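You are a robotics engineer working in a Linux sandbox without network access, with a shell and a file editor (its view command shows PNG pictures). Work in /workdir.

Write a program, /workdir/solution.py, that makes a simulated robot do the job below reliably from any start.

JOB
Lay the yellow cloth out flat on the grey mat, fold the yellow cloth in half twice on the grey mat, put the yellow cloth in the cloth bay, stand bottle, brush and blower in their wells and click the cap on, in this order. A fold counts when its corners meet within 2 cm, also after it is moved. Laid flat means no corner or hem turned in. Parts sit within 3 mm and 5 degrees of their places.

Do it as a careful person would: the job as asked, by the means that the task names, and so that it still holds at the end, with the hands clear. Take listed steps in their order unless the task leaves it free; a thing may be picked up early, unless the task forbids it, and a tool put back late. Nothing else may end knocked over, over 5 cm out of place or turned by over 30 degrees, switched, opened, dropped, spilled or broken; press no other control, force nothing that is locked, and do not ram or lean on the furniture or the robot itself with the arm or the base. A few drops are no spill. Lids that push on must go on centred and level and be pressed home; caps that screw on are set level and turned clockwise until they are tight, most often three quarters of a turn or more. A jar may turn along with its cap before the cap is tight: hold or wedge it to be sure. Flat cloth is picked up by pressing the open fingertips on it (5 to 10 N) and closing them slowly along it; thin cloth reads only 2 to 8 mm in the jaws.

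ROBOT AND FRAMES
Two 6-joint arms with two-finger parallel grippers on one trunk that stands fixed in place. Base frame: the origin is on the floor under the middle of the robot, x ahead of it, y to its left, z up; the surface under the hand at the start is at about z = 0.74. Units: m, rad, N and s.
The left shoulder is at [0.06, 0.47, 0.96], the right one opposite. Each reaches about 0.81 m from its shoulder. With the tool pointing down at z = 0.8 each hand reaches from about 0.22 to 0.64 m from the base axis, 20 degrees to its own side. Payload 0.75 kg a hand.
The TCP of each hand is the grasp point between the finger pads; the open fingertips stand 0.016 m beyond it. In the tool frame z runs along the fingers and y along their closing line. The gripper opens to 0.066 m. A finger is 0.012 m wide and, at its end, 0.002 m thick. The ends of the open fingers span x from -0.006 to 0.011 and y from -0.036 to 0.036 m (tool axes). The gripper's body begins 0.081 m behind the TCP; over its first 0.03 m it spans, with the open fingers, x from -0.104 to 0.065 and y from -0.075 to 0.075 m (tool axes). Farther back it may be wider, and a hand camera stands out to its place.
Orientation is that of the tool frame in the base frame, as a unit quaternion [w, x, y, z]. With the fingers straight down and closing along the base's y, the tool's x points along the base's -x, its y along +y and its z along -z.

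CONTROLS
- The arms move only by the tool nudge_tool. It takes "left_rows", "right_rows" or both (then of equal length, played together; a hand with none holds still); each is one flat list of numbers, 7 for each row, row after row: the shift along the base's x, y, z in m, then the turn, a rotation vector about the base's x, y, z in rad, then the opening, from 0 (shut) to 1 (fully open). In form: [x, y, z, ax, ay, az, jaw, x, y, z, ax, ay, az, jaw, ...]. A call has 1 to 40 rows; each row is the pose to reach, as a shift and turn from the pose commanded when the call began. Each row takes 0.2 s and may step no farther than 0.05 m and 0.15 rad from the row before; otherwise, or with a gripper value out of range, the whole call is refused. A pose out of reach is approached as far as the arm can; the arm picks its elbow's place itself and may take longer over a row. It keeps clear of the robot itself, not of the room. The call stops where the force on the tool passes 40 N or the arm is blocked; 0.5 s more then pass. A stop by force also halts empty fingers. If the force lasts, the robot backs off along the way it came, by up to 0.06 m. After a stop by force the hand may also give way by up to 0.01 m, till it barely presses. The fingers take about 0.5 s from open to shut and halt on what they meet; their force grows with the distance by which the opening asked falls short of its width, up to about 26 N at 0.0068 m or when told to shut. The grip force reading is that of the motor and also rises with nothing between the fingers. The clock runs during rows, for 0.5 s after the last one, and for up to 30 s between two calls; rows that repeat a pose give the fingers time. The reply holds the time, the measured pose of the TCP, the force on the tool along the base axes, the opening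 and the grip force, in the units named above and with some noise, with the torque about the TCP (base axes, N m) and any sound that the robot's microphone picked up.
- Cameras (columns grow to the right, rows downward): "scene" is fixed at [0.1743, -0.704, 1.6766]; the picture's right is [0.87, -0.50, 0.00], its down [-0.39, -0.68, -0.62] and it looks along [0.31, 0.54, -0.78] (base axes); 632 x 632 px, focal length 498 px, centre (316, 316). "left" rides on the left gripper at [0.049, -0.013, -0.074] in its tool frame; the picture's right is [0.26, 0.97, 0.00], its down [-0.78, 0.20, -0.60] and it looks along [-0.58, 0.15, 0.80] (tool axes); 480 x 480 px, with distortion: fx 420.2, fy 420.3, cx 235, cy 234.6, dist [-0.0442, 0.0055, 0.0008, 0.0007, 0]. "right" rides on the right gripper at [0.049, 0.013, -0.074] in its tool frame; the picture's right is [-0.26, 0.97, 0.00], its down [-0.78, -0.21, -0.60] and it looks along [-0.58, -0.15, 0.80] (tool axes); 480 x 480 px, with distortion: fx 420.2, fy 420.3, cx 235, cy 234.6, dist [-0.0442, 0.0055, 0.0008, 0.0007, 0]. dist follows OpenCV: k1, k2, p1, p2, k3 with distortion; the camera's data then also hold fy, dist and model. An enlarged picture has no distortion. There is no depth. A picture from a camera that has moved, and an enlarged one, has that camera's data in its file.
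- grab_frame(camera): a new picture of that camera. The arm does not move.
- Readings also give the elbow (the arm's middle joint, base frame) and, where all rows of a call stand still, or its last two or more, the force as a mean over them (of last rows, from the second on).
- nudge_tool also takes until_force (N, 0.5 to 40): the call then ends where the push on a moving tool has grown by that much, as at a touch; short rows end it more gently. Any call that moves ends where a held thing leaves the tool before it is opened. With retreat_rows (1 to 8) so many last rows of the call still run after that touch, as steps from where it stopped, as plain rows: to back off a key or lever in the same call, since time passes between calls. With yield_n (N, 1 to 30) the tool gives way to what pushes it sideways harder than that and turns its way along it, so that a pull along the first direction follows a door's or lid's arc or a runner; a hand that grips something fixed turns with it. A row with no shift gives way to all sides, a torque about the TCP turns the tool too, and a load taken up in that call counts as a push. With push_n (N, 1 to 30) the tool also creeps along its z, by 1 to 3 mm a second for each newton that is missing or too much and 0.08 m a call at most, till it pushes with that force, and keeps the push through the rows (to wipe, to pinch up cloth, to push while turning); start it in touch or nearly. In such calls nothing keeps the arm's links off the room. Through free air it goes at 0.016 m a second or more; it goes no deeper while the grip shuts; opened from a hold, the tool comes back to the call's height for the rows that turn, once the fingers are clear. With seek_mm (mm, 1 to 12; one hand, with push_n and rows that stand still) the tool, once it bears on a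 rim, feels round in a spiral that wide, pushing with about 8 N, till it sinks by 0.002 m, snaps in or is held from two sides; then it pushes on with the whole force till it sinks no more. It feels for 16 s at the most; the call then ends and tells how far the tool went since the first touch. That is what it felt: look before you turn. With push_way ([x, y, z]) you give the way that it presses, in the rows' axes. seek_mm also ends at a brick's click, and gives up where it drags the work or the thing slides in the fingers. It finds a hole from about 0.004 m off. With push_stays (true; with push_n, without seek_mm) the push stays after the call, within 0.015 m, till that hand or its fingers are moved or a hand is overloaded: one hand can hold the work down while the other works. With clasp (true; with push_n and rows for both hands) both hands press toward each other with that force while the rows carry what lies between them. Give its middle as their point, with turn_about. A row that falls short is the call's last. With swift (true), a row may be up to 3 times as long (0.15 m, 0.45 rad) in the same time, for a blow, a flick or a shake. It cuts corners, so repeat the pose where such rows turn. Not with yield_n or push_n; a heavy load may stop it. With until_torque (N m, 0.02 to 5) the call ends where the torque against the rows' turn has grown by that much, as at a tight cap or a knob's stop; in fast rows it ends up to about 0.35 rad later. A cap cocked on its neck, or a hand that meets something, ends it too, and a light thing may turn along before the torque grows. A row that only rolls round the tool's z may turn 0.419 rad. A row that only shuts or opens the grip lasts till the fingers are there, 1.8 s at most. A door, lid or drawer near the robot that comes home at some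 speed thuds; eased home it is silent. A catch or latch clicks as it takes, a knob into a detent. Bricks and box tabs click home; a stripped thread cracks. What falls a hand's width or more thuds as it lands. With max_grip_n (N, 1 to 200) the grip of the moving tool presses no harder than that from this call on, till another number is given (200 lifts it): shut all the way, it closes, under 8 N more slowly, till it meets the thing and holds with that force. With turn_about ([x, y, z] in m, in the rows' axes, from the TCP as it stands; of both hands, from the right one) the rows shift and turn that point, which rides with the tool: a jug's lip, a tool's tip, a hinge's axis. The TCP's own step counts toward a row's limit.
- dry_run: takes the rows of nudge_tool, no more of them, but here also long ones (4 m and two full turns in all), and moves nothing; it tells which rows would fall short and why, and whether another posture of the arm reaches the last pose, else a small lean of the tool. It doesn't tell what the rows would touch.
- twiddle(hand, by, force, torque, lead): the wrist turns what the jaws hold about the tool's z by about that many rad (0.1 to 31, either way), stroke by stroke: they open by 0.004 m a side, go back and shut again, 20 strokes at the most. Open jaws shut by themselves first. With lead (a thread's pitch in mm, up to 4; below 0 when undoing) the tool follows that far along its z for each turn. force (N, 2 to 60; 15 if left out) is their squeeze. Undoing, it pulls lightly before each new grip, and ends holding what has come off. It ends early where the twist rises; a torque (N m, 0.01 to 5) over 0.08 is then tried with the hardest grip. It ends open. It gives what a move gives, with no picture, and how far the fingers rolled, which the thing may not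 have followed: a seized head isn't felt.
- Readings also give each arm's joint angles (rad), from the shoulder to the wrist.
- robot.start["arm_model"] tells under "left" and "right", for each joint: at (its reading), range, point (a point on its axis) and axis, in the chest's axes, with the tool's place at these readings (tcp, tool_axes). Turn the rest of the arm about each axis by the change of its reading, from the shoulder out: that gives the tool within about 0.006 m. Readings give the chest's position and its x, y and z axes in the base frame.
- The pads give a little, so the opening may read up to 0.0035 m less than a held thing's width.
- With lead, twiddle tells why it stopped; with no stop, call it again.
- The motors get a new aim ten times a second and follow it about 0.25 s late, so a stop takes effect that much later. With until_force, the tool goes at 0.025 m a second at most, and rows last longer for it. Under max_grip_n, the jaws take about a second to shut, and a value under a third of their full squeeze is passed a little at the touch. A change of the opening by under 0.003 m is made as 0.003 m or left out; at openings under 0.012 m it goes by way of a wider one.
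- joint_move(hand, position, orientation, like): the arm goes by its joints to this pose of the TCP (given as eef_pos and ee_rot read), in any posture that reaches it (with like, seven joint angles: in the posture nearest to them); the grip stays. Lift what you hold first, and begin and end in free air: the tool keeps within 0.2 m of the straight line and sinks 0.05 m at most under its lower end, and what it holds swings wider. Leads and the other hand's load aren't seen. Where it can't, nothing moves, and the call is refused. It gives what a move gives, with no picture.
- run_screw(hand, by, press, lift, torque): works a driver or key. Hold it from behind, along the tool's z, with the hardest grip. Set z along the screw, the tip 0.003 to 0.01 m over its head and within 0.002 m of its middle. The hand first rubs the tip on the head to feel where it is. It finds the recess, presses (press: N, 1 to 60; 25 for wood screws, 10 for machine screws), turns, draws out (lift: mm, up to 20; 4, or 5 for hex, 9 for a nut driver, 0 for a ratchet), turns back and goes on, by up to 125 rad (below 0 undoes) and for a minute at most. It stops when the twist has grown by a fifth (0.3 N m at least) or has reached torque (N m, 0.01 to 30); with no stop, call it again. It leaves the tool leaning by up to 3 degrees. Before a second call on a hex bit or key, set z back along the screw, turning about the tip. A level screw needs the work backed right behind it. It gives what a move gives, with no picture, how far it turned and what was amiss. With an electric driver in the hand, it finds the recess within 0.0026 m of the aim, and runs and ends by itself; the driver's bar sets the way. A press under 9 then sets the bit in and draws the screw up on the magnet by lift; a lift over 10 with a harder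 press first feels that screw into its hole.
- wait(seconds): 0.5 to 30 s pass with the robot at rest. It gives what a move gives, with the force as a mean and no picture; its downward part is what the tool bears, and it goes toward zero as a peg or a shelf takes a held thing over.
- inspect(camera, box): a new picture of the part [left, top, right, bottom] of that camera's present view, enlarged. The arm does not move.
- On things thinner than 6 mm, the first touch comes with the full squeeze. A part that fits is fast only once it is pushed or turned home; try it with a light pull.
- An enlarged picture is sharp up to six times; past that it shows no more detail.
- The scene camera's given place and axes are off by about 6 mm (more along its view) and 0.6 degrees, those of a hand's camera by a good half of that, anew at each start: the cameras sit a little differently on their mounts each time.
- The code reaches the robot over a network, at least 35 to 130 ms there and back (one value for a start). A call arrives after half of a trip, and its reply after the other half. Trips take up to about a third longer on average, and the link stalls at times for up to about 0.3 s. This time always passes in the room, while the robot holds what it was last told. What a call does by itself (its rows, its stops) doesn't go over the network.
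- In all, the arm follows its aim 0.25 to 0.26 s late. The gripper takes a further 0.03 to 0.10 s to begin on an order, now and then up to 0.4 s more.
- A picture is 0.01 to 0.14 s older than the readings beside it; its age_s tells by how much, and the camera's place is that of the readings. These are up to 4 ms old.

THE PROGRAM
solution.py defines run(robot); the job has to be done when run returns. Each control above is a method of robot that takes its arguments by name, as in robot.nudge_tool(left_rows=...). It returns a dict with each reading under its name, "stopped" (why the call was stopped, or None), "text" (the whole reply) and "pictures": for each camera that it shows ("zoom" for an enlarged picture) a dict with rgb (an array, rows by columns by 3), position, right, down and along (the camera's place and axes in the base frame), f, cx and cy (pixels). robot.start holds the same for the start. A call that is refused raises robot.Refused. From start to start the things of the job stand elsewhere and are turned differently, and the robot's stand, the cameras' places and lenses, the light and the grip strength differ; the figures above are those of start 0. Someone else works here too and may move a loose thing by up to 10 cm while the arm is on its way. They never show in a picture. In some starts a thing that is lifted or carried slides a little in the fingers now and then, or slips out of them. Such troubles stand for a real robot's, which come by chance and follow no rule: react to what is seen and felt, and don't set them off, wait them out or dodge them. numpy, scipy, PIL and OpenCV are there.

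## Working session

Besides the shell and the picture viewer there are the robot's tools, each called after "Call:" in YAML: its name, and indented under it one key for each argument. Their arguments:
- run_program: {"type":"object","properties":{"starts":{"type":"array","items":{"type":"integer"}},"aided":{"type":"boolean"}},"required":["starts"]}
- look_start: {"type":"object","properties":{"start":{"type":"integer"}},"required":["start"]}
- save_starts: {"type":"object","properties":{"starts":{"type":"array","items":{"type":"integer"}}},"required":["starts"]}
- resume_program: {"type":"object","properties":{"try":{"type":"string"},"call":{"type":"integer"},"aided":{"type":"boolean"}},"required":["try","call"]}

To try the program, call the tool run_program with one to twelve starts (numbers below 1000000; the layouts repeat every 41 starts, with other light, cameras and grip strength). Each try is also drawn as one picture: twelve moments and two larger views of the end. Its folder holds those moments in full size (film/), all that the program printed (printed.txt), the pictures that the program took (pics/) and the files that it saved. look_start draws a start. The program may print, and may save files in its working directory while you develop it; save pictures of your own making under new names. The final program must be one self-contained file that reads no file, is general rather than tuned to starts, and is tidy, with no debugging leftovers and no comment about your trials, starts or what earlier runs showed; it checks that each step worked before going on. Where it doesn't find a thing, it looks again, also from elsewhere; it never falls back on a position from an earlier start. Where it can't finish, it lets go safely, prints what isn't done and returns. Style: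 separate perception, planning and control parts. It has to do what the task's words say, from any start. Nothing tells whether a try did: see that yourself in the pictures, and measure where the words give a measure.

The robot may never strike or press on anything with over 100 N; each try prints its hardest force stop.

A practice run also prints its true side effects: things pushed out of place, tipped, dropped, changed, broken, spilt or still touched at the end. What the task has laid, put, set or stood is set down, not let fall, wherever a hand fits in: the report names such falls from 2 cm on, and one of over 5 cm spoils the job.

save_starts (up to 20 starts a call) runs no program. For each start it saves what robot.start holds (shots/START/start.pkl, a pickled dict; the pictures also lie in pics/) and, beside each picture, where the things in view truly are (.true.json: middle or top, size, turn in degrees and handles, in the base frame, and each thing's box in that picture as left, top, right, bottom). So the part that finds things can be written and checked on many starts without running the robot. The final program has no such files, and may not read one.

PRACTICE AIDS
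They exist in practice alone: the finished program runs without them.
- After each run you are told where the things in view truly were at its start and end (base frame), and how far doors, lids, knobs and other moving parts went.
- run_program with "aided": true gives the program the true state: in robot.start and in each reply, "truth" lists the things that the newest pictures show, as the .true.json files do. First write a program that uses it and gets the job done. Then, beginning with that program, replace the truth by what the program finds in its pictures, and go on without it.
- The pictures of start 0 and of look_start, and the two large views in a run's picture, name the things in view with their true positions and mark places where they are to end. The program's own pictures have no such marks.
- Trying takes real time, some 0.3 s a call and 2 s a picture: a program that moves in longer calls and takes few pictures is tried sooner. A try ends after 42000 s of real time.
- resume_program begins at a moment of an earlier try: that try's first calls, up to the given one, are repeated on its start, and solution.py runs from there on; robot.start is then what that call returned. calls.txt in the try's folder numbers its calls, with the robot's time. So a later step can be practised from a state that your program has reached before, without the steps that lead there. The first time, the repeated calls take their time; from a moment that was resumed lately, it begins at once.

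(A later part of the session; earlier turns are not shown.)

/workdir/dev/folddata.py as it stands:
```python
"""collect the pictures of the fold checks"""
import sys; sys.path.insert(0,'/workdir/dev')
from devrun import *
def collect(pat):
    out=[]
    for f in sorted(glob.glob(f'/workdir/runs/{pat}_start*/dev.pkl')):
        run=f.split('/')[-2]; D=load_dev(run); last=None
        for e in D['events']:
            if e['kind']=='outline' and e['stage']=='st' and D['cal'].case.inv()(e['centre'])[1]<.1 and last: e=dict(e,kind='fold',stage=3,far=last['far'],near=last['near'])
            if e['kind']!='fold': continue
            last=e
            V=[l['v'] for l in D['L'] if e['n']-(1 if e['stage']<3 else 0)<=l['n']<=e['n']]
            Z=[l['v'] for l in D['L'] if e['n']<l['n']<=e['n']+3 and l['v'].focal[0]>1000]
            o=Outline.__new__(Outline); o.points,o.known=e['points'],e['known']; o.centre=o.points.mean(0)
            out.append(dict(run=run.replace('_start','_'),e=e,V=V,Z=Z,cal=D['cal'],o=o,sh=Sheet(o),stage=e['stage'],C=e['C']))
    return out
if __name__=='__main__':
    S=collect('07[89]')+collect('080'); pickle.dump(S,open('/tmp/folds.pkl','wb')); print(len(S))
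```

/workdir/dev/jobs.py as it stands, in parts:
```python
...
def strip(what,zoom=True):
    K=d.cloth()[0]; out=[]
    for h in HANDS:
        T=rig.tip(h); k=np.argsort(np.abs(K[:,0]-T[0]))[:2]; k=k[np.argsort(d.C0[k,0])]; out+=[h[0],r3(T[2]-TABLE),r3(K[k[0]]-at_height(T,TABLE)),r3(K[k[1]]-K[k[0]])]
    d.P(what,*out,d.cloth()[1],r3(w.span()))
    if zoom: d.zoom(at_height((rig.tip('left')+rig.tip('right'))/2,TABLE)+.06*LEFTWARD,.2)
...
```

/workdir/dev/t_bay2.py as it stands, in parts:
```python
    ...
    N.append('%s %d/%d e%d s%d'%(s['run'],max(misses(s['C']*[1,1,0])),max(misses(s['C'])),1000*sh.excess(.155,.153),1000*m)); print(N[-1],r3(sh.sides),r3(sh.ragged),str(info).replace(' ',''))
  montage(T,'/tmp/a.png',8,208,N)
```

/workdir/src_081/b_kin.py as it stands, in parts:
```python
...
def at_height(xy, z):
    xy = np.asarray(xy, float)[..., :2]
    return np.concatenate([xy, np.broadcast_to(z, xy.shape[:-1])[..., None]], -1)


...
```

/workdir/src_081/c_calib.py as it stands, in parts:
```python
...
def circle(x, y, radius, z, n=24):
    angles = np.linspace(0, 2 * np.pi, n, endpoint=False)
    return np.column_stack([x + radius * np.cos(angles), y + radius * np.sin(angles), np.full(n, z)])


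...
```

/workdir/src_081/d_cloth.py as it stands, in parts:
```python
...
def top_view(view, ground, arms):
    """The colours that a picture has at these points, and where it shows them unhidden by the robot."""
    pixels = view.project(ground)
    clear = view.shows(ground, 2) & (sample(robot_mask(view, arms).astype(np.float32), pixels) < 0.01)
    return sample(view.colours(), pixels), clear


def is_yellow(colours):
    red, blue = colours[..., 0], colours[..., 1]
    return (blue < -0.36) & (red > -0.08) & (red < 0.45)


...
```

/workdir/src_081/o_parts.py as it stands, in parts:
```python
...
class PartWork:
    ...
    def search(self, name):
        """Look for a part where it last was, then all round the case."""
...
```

View /tmp/hang.png

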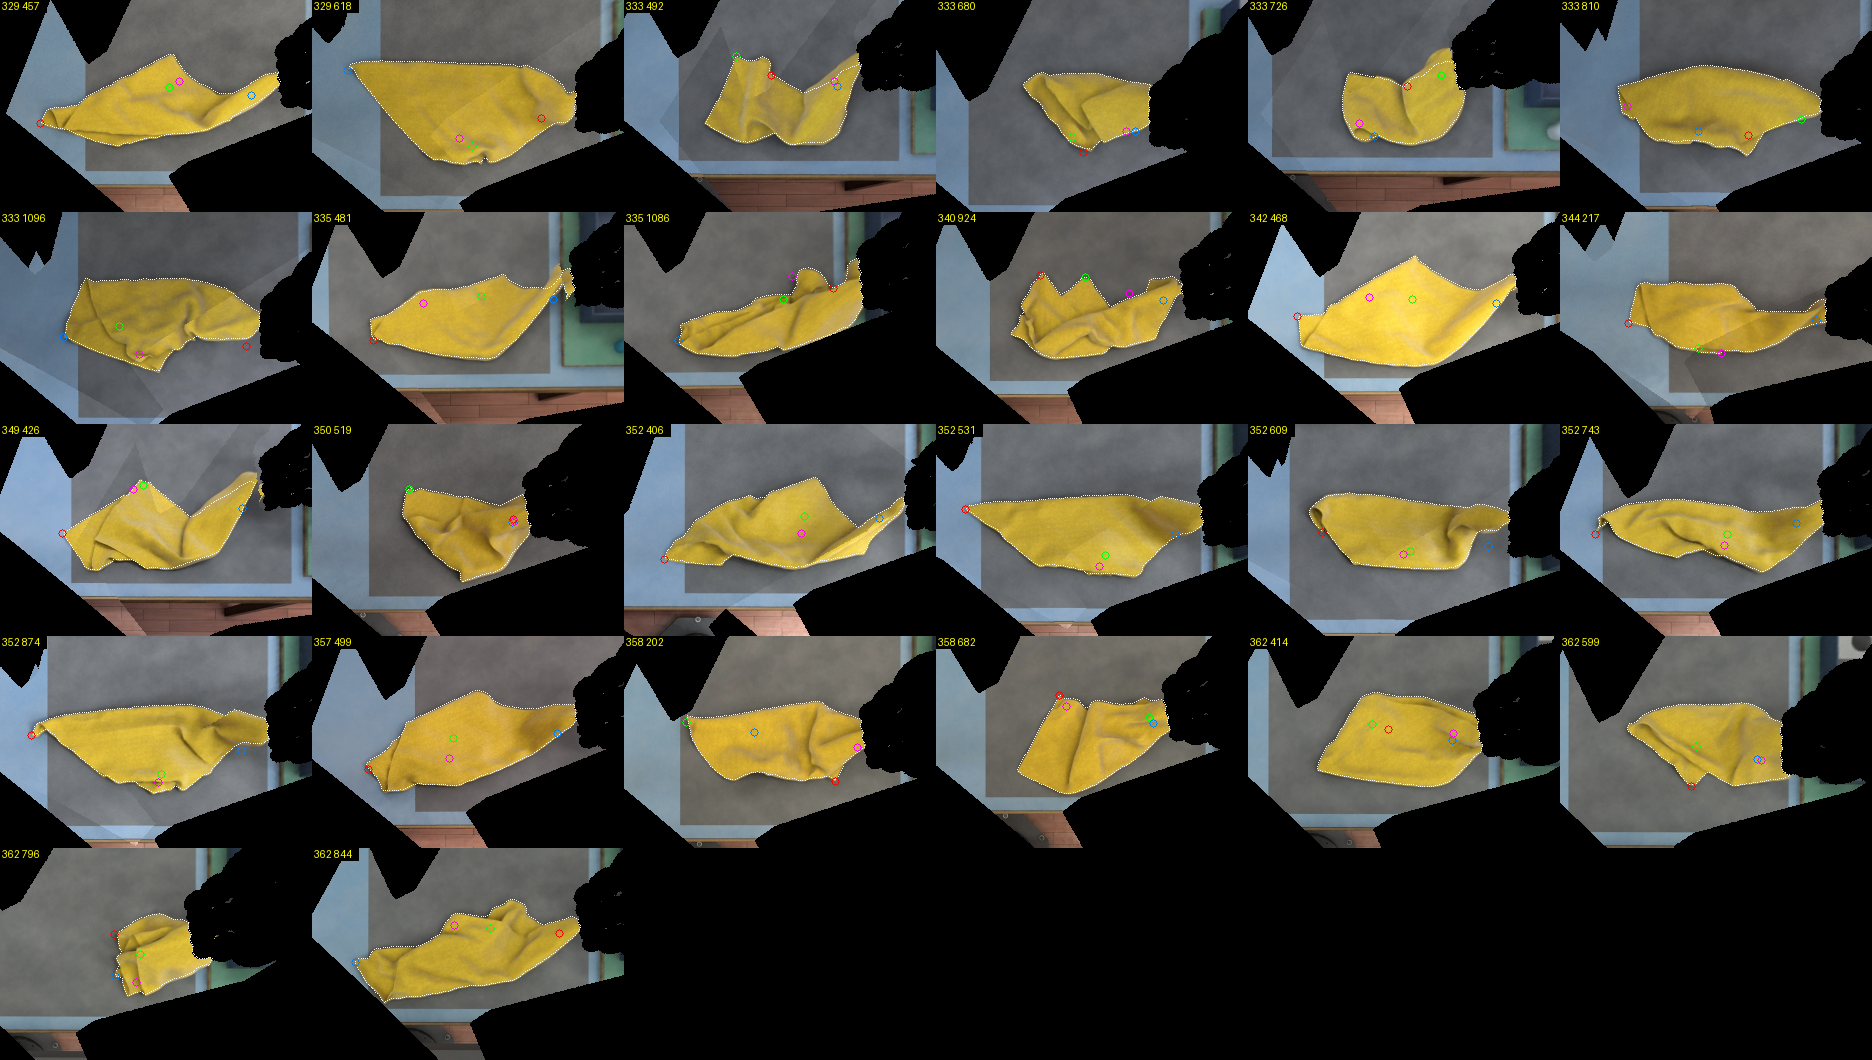

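View /tmp/opp.png

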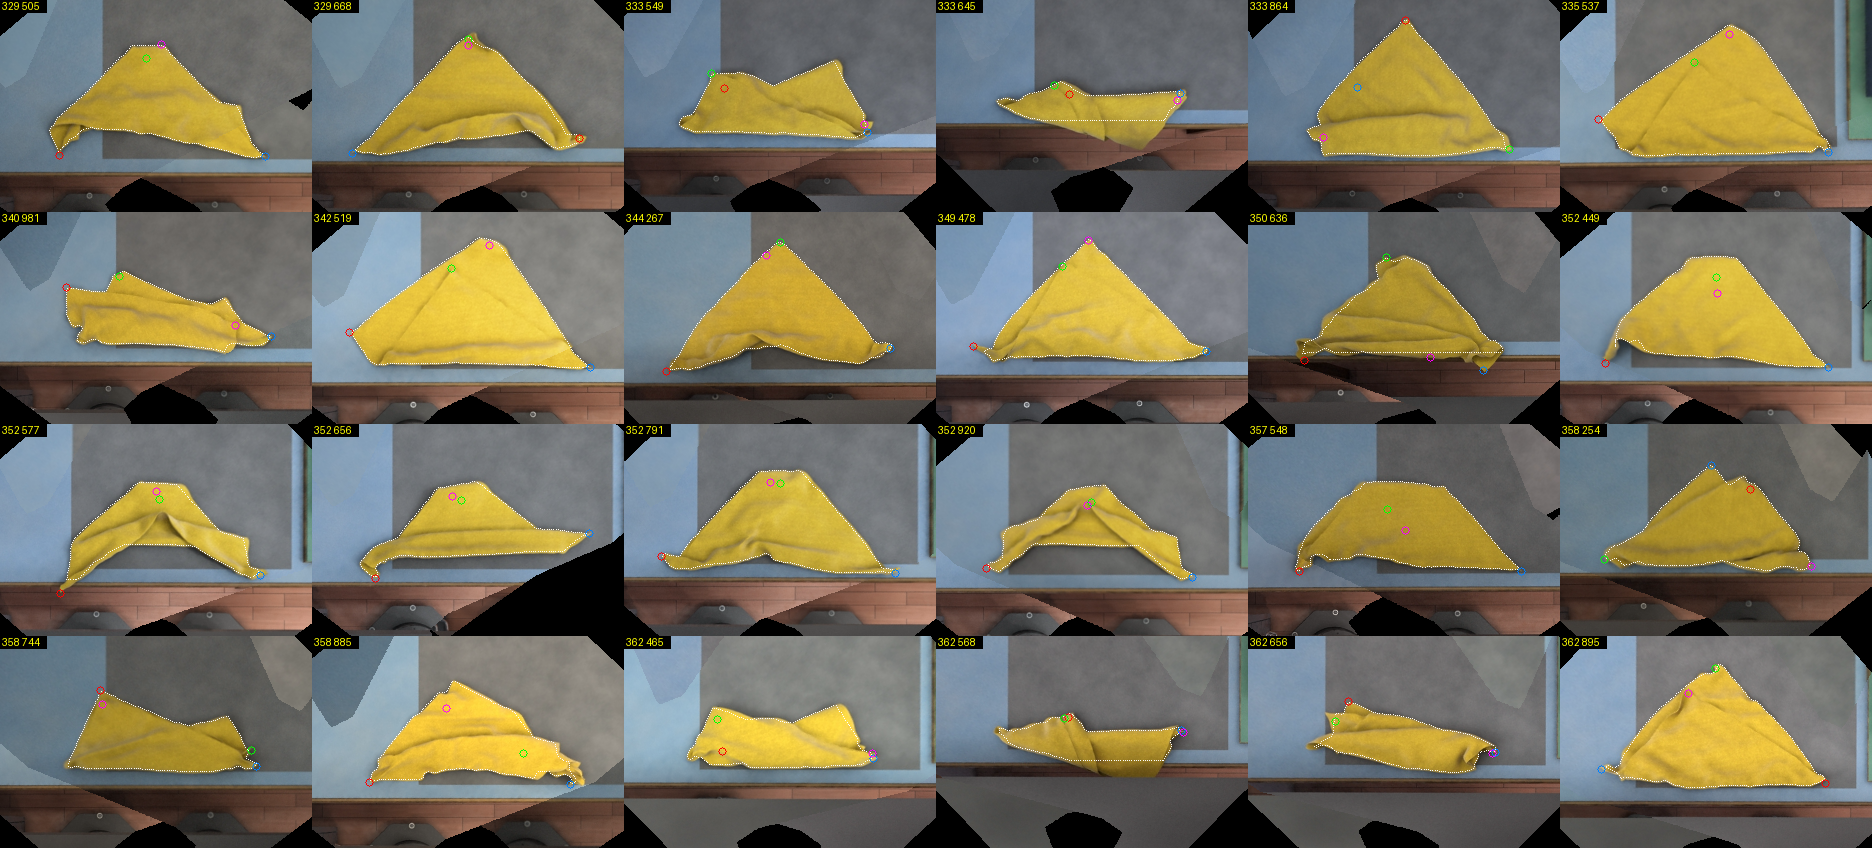

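```bash
cd /workdir/dev; cat > lastlay.py <<'EOF'
import sys,re,glob
for run in sys.argv[1:]:
    for p in sorted(glob.glob(f'/workdir/runs/{run}_start*/log.txt')):
        seq='';x=None;trial='';pin=''
        for l in open(p):
            s=re.sub(r'^\[\d+ \d+\] +','',l.strip()).replace(', ',',')
            if s.startswith('carried') and "'l'" in s and "'r'" in s: x=int(re.search(r"\[(-?\d+),",s)[1])
            elif s.startswith('ACT spread_once'): seq+=('O' if 'OPP' in s else ('T' if x>450 else 't') if 'turned' in s else ('A' if x>450 else 'b'))
            elif s.startswith('pinched'): pin=' '.join('%s/%.1f'%(dd,float(o)*1000) for dd,o in re.findall(r"'\w': \(\d,(\d+),\[.*?\],([\d.]+)\)",s))
            elif s.startswith('TRIAL set'): trial=' set '+''.join(re.findall(r'gap (\S+)',s))
            elif s.startswith('F1 far/near'): print(p.split('/')[3].replace('start',''),seq.ljust(10),pin,''.join(re.findall(r'\[.*?\]',s)[:2]),trial); seq='+'
EOF
python lastlay.py 078 079 080 081
python - <<'EOF'
import pickle,glob,collections
H=collections.defaultdict(list)
for f in glob.glob('/workdir/runs/081_start*/calls.pkl'):
    for c in pickle.load(open(f,'rb')):
        for h in ('left','right'):
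            rows=c['k'].get(h+'_rows')
            if rows and rows[-1]==0 and h+'_opening' in c['r'] and c['r'][h+'_opening']<.012: H[round(c['r'][h+'_opening']*2000)/2].append(c['r'][h+'_grasp_force'])
import numpy as np
for k in sorted(H): print(k,len(H[k]),np.percentile(H[k],[0,5,50,100]).round(1))
EOF
```

```text
078_208 AbAb       98/2.3 141/2.3 [-8,1,7][-10,-13,3] 
078_212 AAAbAb     140/2.4 137/2.2 [1,4,1][2,3,13] 
078_214 Ab         142/2.2 135/7.5 [-9,22,-4][-6,13,5] 
078_215 Ab         143/2.6 140/2.2 [1,0,2][-1,10,0] 
078_219 Ab         143/2.2 136/2.2 [-3,5,13][-4,4,7] 
078_222 AbbbAbbA   140/2.7 134/2.3 [0,6,2][2,14,11] 
078_229 Ab         132/1.7 142/2.7 [8,-1,6][6,25,3] 
078_229 +          20/2.4 101/2.5 [8,-1,6][3,19,3] 
078_229 +          16/2.9 96/2.4 [5,1,6][0,16,10] 
078_229 +          17/2.1 99/2.4 [6,1,5][-2,17,10] 
078_231 Ab         123/2.2 142/2.2 [-5,4,3][-8,-12,6] 
078_242 AbAb       142/2.0 142/2.3 [2,5,2][2,15,7] 
079_214 TbATb      141/2.4 139/2.2 [1,6,1][3,2,2] 
079_217 Tb         142/2.4 141/2.4 [7,2,3][6,18,5] 
079_222 TbtA       130/2.3 138/7.6 [3,11,-6][12,12,15] 
079_226 Tb         143/1.9 141/2.2 [1,5,2][-2,3,9] 
079_239 TbtbTb     138/8.7 121/2.3 [9,24,5][7,32,-6] 
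079_242 Tb         143/2.2 139/7.0 [3,1,3][0,13,2] 
079_246 Tb         138/2.3 143/8.6 [0,22,1][2,12,0] 
079_252 TbTb       140/2.3 111/2.0 [-6,23,2][-1,14,4] 
079_259 Tb         141/2.3 128/2.3 [18,18,10][5,14,10] 
079_269 TbtA       136/2.3 127/2.5 [-5,11,-1][5,30,0] 
079_274 TbTb       140/2.3 140/2.3 [1,-2,13][0,17,5] 
079_284 Tb         137/8.4 135/2.5 [4,18,9][1,12,5] 
080_295 Tb         134/2.3 128/2.5 [-6,10,4][-9,-12,5]  set [-11,5,7][12,22,-1]
080_298 Tb         134/2.2 145/2.2 [-3,7,0][-4,-6,0]  set [-4,-1,1][1,4,1]
080_301 TbtA       139/2.4 137/7.8 [-15,31,2][-12,14,0]  set [-6,9,0][7,22,2]
080_305 TbTb       130/2.4 141/8.8 [-4,3,7][-13,4,2]  set [-4,9,2][-1,2,6]
080_311 Tb         133/2.2 141/2.2 [-10,0,2][-10,-25,5]  set [-28,-7,3][-4,10,3]
080_314 Tb         143/2.5 142/2.5 [-3,1,3][-2,6,5]  set [2,5,5][-2,1,4]
080_320 Tb         143/2.3 141/2.6 [-5,1,0][-5,3,3]  set [-3,4,3][-1,3,1]
080_322 Tb         132/7.6 143/2.5 [-3,2,1][11,-4,20]  set [1,-14,22][-1,4,0]
080_323 Tb         136/2.0 143/2.2 [-7,0,2][-4,-13,2]  set [-2,1,1][0,2,2]
080_327 TbtA       142/2.6 138/2.6 [2,24,0][-1,26,0]  set [18,17,0][21,17,0]
081_329 Tb         142/2.6 129/2.6 [-3,7,2][-2,7,7]  set [-6,8,6][7,19,0]
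081_333 Tb         142/2.3 138/2.1 [5,-1,3][1,5,3]  set [-6,10,3][11,18,2]
081_335 Tb         142/2.2 143/2.2 [-1,3,2][0,4,10]  set [-1,0,8][0,0,2]
081_335 +OtATb     142/2.2 122/1.2 [-12,30,2][-14,-2,-1]  set [-6,9,0][16,29,1]
081_340 TbtATbtA   141/2.3 135/2.3 [-24,57,11][-16,52,-1]  set [32,43,0][29,51,11]
081_342 Tb         143/2.3 141/2.3 [-1,3,3][-1,3,3]  set [-1,1,3][-1,-1,2]
081_344 TOtATb     141/2.3 142/1.6 [-11,10,-2][-7,-4,8]  set [-4,0,8][0,6,0]
081_349 Tb         138/2.5 136/2.1 [0,5,1][2,-2,8]  set [0,-3,9][4,2,2]
081_349 +OtATbtATb 141/2.5 142/2.2 [-3,2,5][-5,3,12]  set [-2,4,13][0,1,4]
081_350 Tb         133/2.4 138/2.4 [-1,3,4][2,-5,21]  set [-5,-7,24][3,0,6]
081_352 Tb         141/2.5 128/2.5 [3,-2,8][2,6,9]  set [-4,5,6][11,19,4]
081_357 Tb         142/2.4 142/2.4 [-1,0,4][-3,2,6]  set [-2,3,5][-1,2,4]
081_358 Otb        142/2.3 139/2.3 [0,5,1][-4,5,1]  set [-1,4,2][2,1,1]
081_362 Tb         142/2.3 138/2.3 [-2,10,2][-4,3,6]  set [-7,11,8][25,33,-4]
0.0 1508 [ 2.8 16.5 23.8 26.7]
0.5 2 [ 2.2  3.7 17.4 32.5]
1.0 13 [ 0.   0.  31.4 33.1]
1.5 62 [ 4.   5.3 27.  33.9]
2.0 287 [ 2.2  5.9 28.5 33.9]
2.5 499 [ 2.2  4.3 13.5 33.7]
3.0 302 [ 2.3  2.9  6.1 33.6]
3.5 142 [ 2.6  3.6  7.4 33.5]
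4.0 47 [ 4.2  4.6  7.1 33.3]
4.5 18 [ 4.3  4.4 26.4 33.3]
5.0 4 [ 4.2  4.6  7.  21.6]
5.5 6 [0.2 1.  4.9 6.9]
6.0 12 [ 2.6  3.3 10.8 27.5]
6.5 9 [ 3.4  5.2 27.  27.9]
7.0 15 [ 0.   0.1 10.6 29.8]
7.5 31 [ 0.2  4.2 19.8 29.7]
8.0 4 [ 3.6  4.7 11.2 17. ]
8.5 6 [ 4.6  4.6 17.2 17.5]
9.0 5 [14.7 15.2 18.  32.9]
9.5 8 [ 1.3  8.7 26.  32.9]
11.0 1 [0. 0. 0. 0.]
```

```bash
cd /workdir/dev; cat > t_strip.py <<'EOF'
from folddata import *
S=pickle.load(open('/tmp/folds.pkl','rb'))
def rect(s,v,z,cell=.0008):
    sh=s['sh']; a,b=np.meshgrid(np.arange(.18,-.18,-cell),np.arange(.1,-.1,-cell),indexing='ij')
    G=at_height(sh.centre+a[...,None]*sh.ahead+b[...,None]*sh.across,z); col,clear=top_view(v,G,s['cal'].arm)
    g=col[...,2]; m=np.median(g[is_yellow(col)&clear]); img=np.clip(190+(g-m)*330,0,255).astype(np.uint8); img=np.dstack([img]*3).copy(); img[~is_yellow(col)]=(20,20,80)
    for k,c in enumerate(np.r_[s['e']['far'],s['e']['near']]):
        p=s['C'][c]-sh.centre; cv2.circle(img,(int((.1-p@sh.across)/cell),int((.18-p@sh.ahead)/cell)),3,[(255,0,0),(255,128,0),(0,200,0),(0,255,255)][k],-1)
    return img
W=np.zeros((4*465,8*250,3),np.uint8); k=0
for run in sys.argv[1:]:
    s=[s for s in S if s['run']==run and s['stage']==1][0]
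    for v in s['V'][:2]:
        t=rect(s,v,TABLE+.004)[:450,:250]; y,x=k//8*465,k%8*250; W[y+14:y+14+450,x:x+250]=t; cv2.putText(W,run+' '+v.camera,(x,y+11),0,.45,(255,255,0)); k+=1
cv2.imwrite('/tmp/a.png',W[:465*((k+7)//8),:,::-1])
EOF
python t_strip.py 081_333 081_362 081_352 081_329 080_323 080_295 081_335 081_344 081_342 081_349 081_357 080_314
```

```text
(no output)
```

View /tmp/a.png

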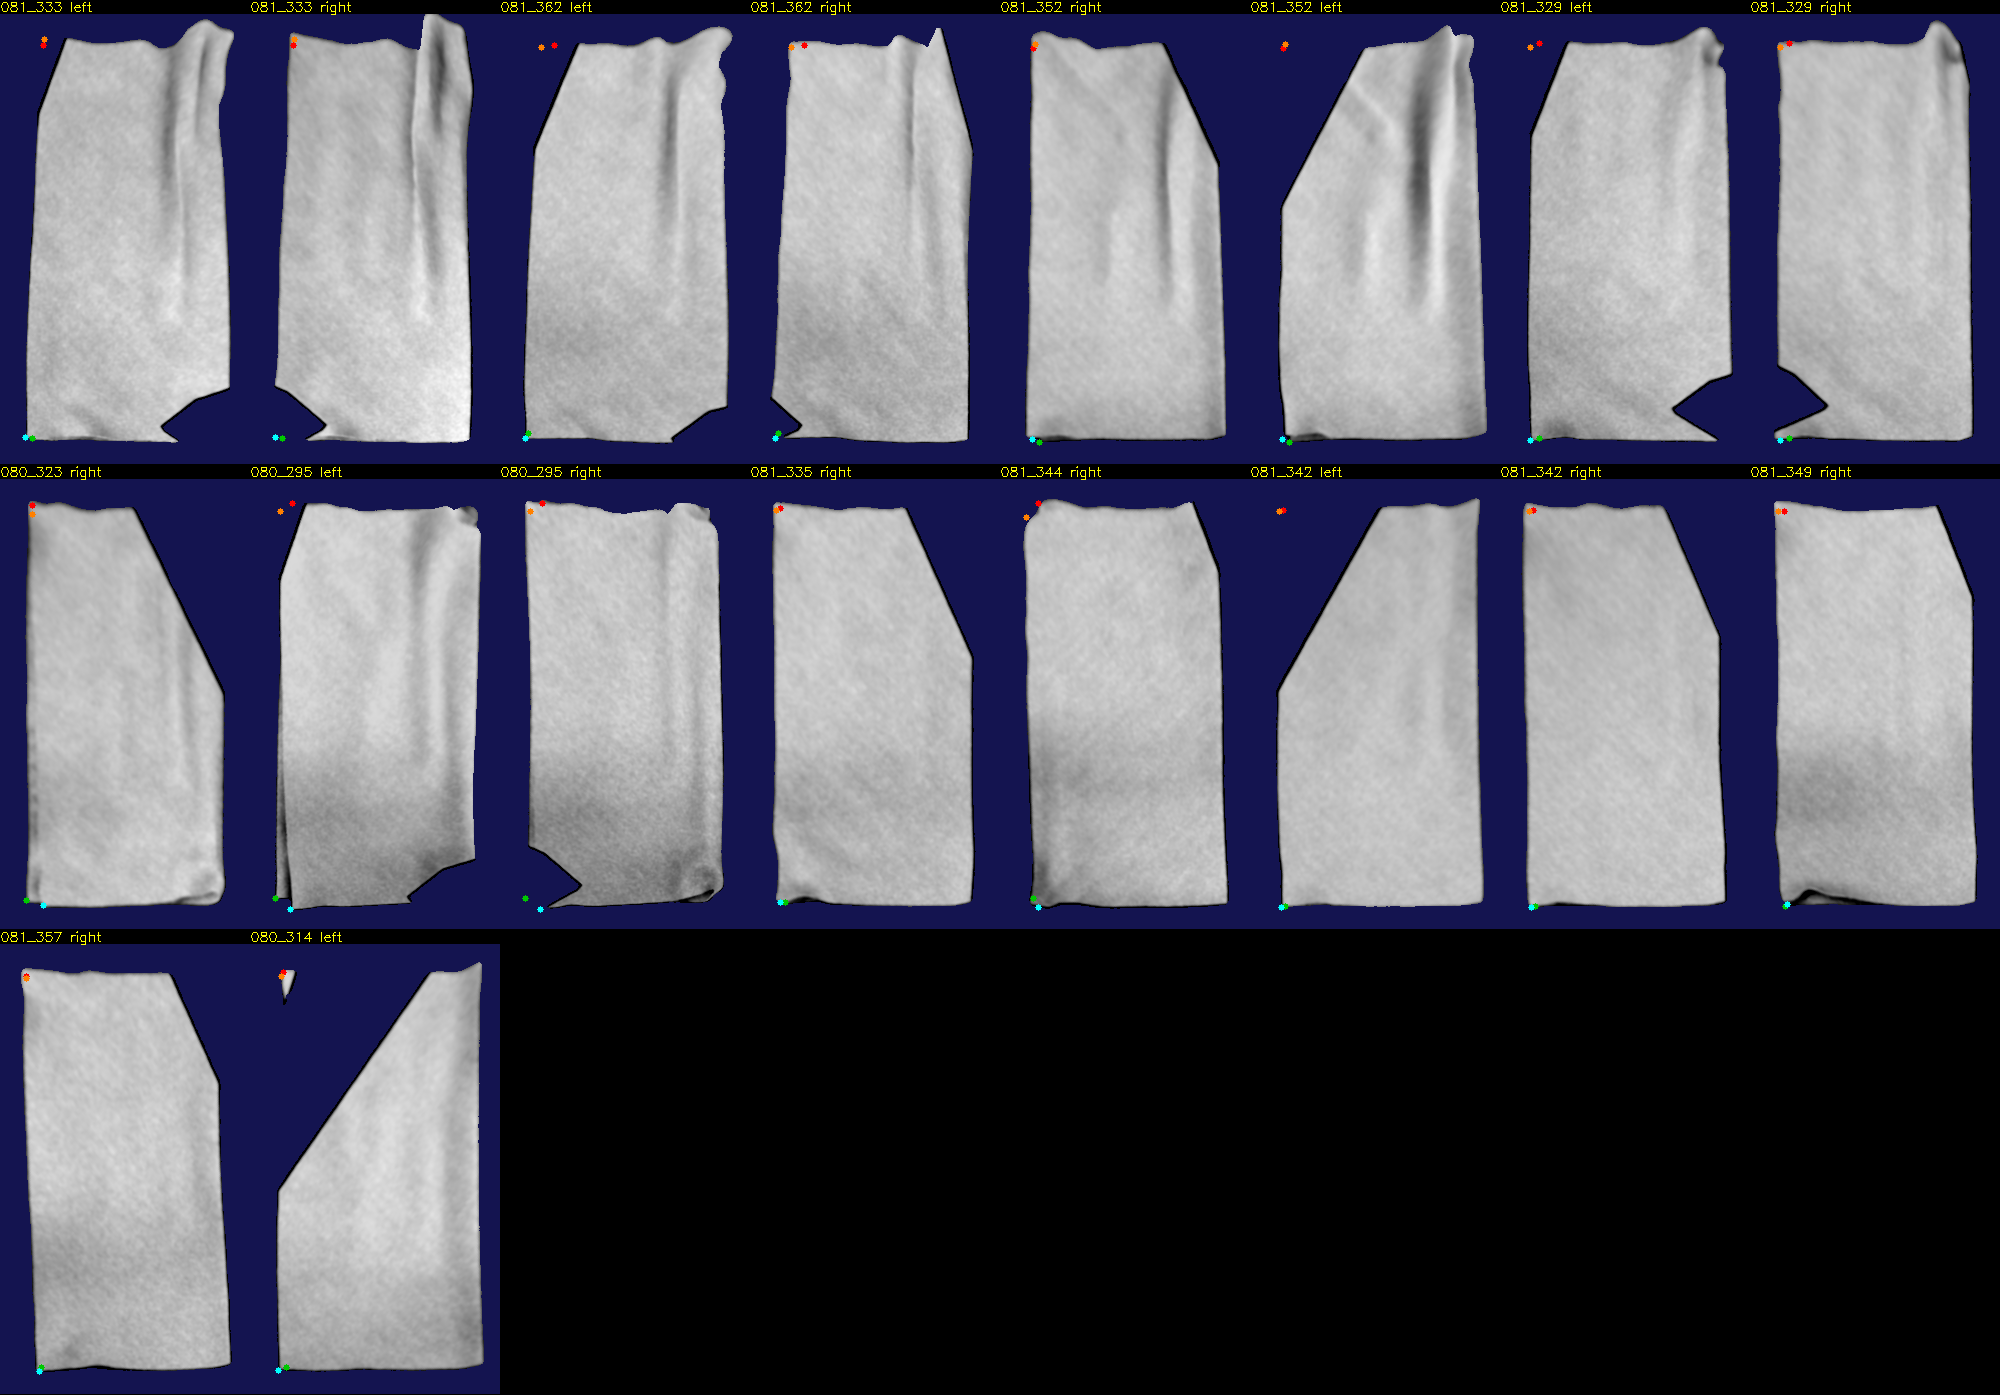

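```bash
cd /workdir; wc -l src/*.py; cat src/q_job.py
```

```text
    59 src/a_head.py
   187 src/b_kin.py
   458 src/c_calib.py
   230 src/d_cloth.py
   355 src/e_parts.py
   155 src/k_plan.py
   512 src/l_plan_cloth.py
   111 src/l_plan_parts.py
   239 src/m_control.py
   616 src/n_cloth.py
   281 src/o_parts.py
    52 src/p_survey.py
   101 src/q_job.py
  3356 total
# ======================================================================================================
# The job
# ======================================================================================================
class Job:
    """The steps in their order. Each begins with a look at what the one before has left."""
    CLOTH_TIME = 1500  # s; after that the cloth is given up
    REFOLD_TIME = 1000  # s; after that a doubtful fold is let stand

    def __init__(self, robot):
        self.rig = Rig(robot)
        self.cloth = self.parts = None
        self.stage = 0  # of the cloth: 0 not folded, 1 folded once, 2 folded twice, 3 brought to the bay
        self.doubts = []
        self.undone = ["lay the cloth flat, fold it twice and put it in the bay"] + [
            f"stand the {name} in its well" for name in WELLS] + ["click the cap on"]

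    def check_fold(self, outline, deep, allowed, what):
        """Whether the cloth has the outline of an even fold; late in the job, a fair one will do."""
        excess = Sheet(outline).excess(deep, STRIP_WIDTH)
        if excess > allowed and self.rig.clock > self.REFOLD_TIME and excess < 0.06:
            self.doubts.append(f"{what} may be uneven")
            return True
        return excess <= allowed

    def start_anew(self, outline, open_corner, why):
        self.stage = 0
        self.cloth.shake_out(outline, open_corner)
        raise Failed(why)

    def advance_cloth(self):
        """The cloth's next step. Gives whether it is seen folded in the bay."""
        cloth, room = self.cloth, self.rig.room
        if self.stage == 0:
            self.doubts = []
            cloth.fold_first(cloth.spread(self.CLOTH_TIME))
        elif self.stage == 1:
            outline = cloth.outline(distance=0.38)
            if not self.check_fold(outline, CLOTH_SIDE - 0.003, 0.028, "the first fold"):
                self.start_anew(outline, 3, "the first fold is uneven")
            cloth.fold_second(cloth.place_strip(outline))
        elif self.stage == 2:
            self.parts.find_case()
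            outline = cloth.outline(distance=0.3)
            if not self.check_fold(outline, STRIP_WIDTH + 0.002, 0.035, "the second fold"):
                self.start_anew(outline, 2, "the second fold is uneven")
            cloth.stow(outline)
        else:
            self.parts.find_case()
            outline = cloth.outline(["right"], 0.3, BAY_FLOOR + 0.004)
            inside = np.abs(room.case.inv()(outline.points[outline.known])[:, :2]).max() < BAY_HALF + 0.006
            allowed = min(0.011 + 0.001 * cloth.shakes, 0.016)  # drawing it in has smoothed it, so that its outline tells more
            if not (inside and self.check_fold(outline, STRIP_WIDTH + 0.002, allowed, "the cloth in the bay")):
                self.start_anew(outline, 2, "it does not lie well in the bay")
            return True
        self.stage += 1
        return False

    def pack_cloth(self):
        """A step that fails is tried again; cloth that is not as that step needs it is spread anew."""
        failures = 0
        while True:
            try:
                if self.advance_cloth():
                    break
                failures = 0
            except Failed as trouble:
                print("the cloth:", trouble)
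                self.cloth.put_down()
                failures += 1
                if self.rig.clock > self.CLOTH_TIME or failures > 8:
                    raise
                self.stage = self.stage if failures < 4 else 0
        self.rig.room.bay_filled = True

    def do(self):
        self.parts = PartWork(self.rig, survey(self.rig))
        self.cloth = ClothWork(self.rig)
        self.parts.clear_the_way()
        self.pack_cloth()
        self.undone.pop(0)
        for name in PROFILES:
            self.parts.seat(name)
            self.undone.pop(0)

    def stand_clear(self):
        """Set down what is still held, and take the hands away."""
        for step in ([self.cloth.put_down, lambda: self.rig.rest(*HANDS)] if self.cloth else []):
            try:
                step()
            except (Failed, self.rig.robot.Refused) as trouble:
                print("standing clear:", trouble)


def run(robot):
    job = Job(robot)
    try:
        job.do()
    except Exception as trouble:  # whatever it is, the hands must still let go safely
        print("Stopped:", repr(trouble))
    job.stand_clear()
    print("; ".join(["Not done: " + ", ".join(job.undone) if job.undone else "Done"] + job.doubts))
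```

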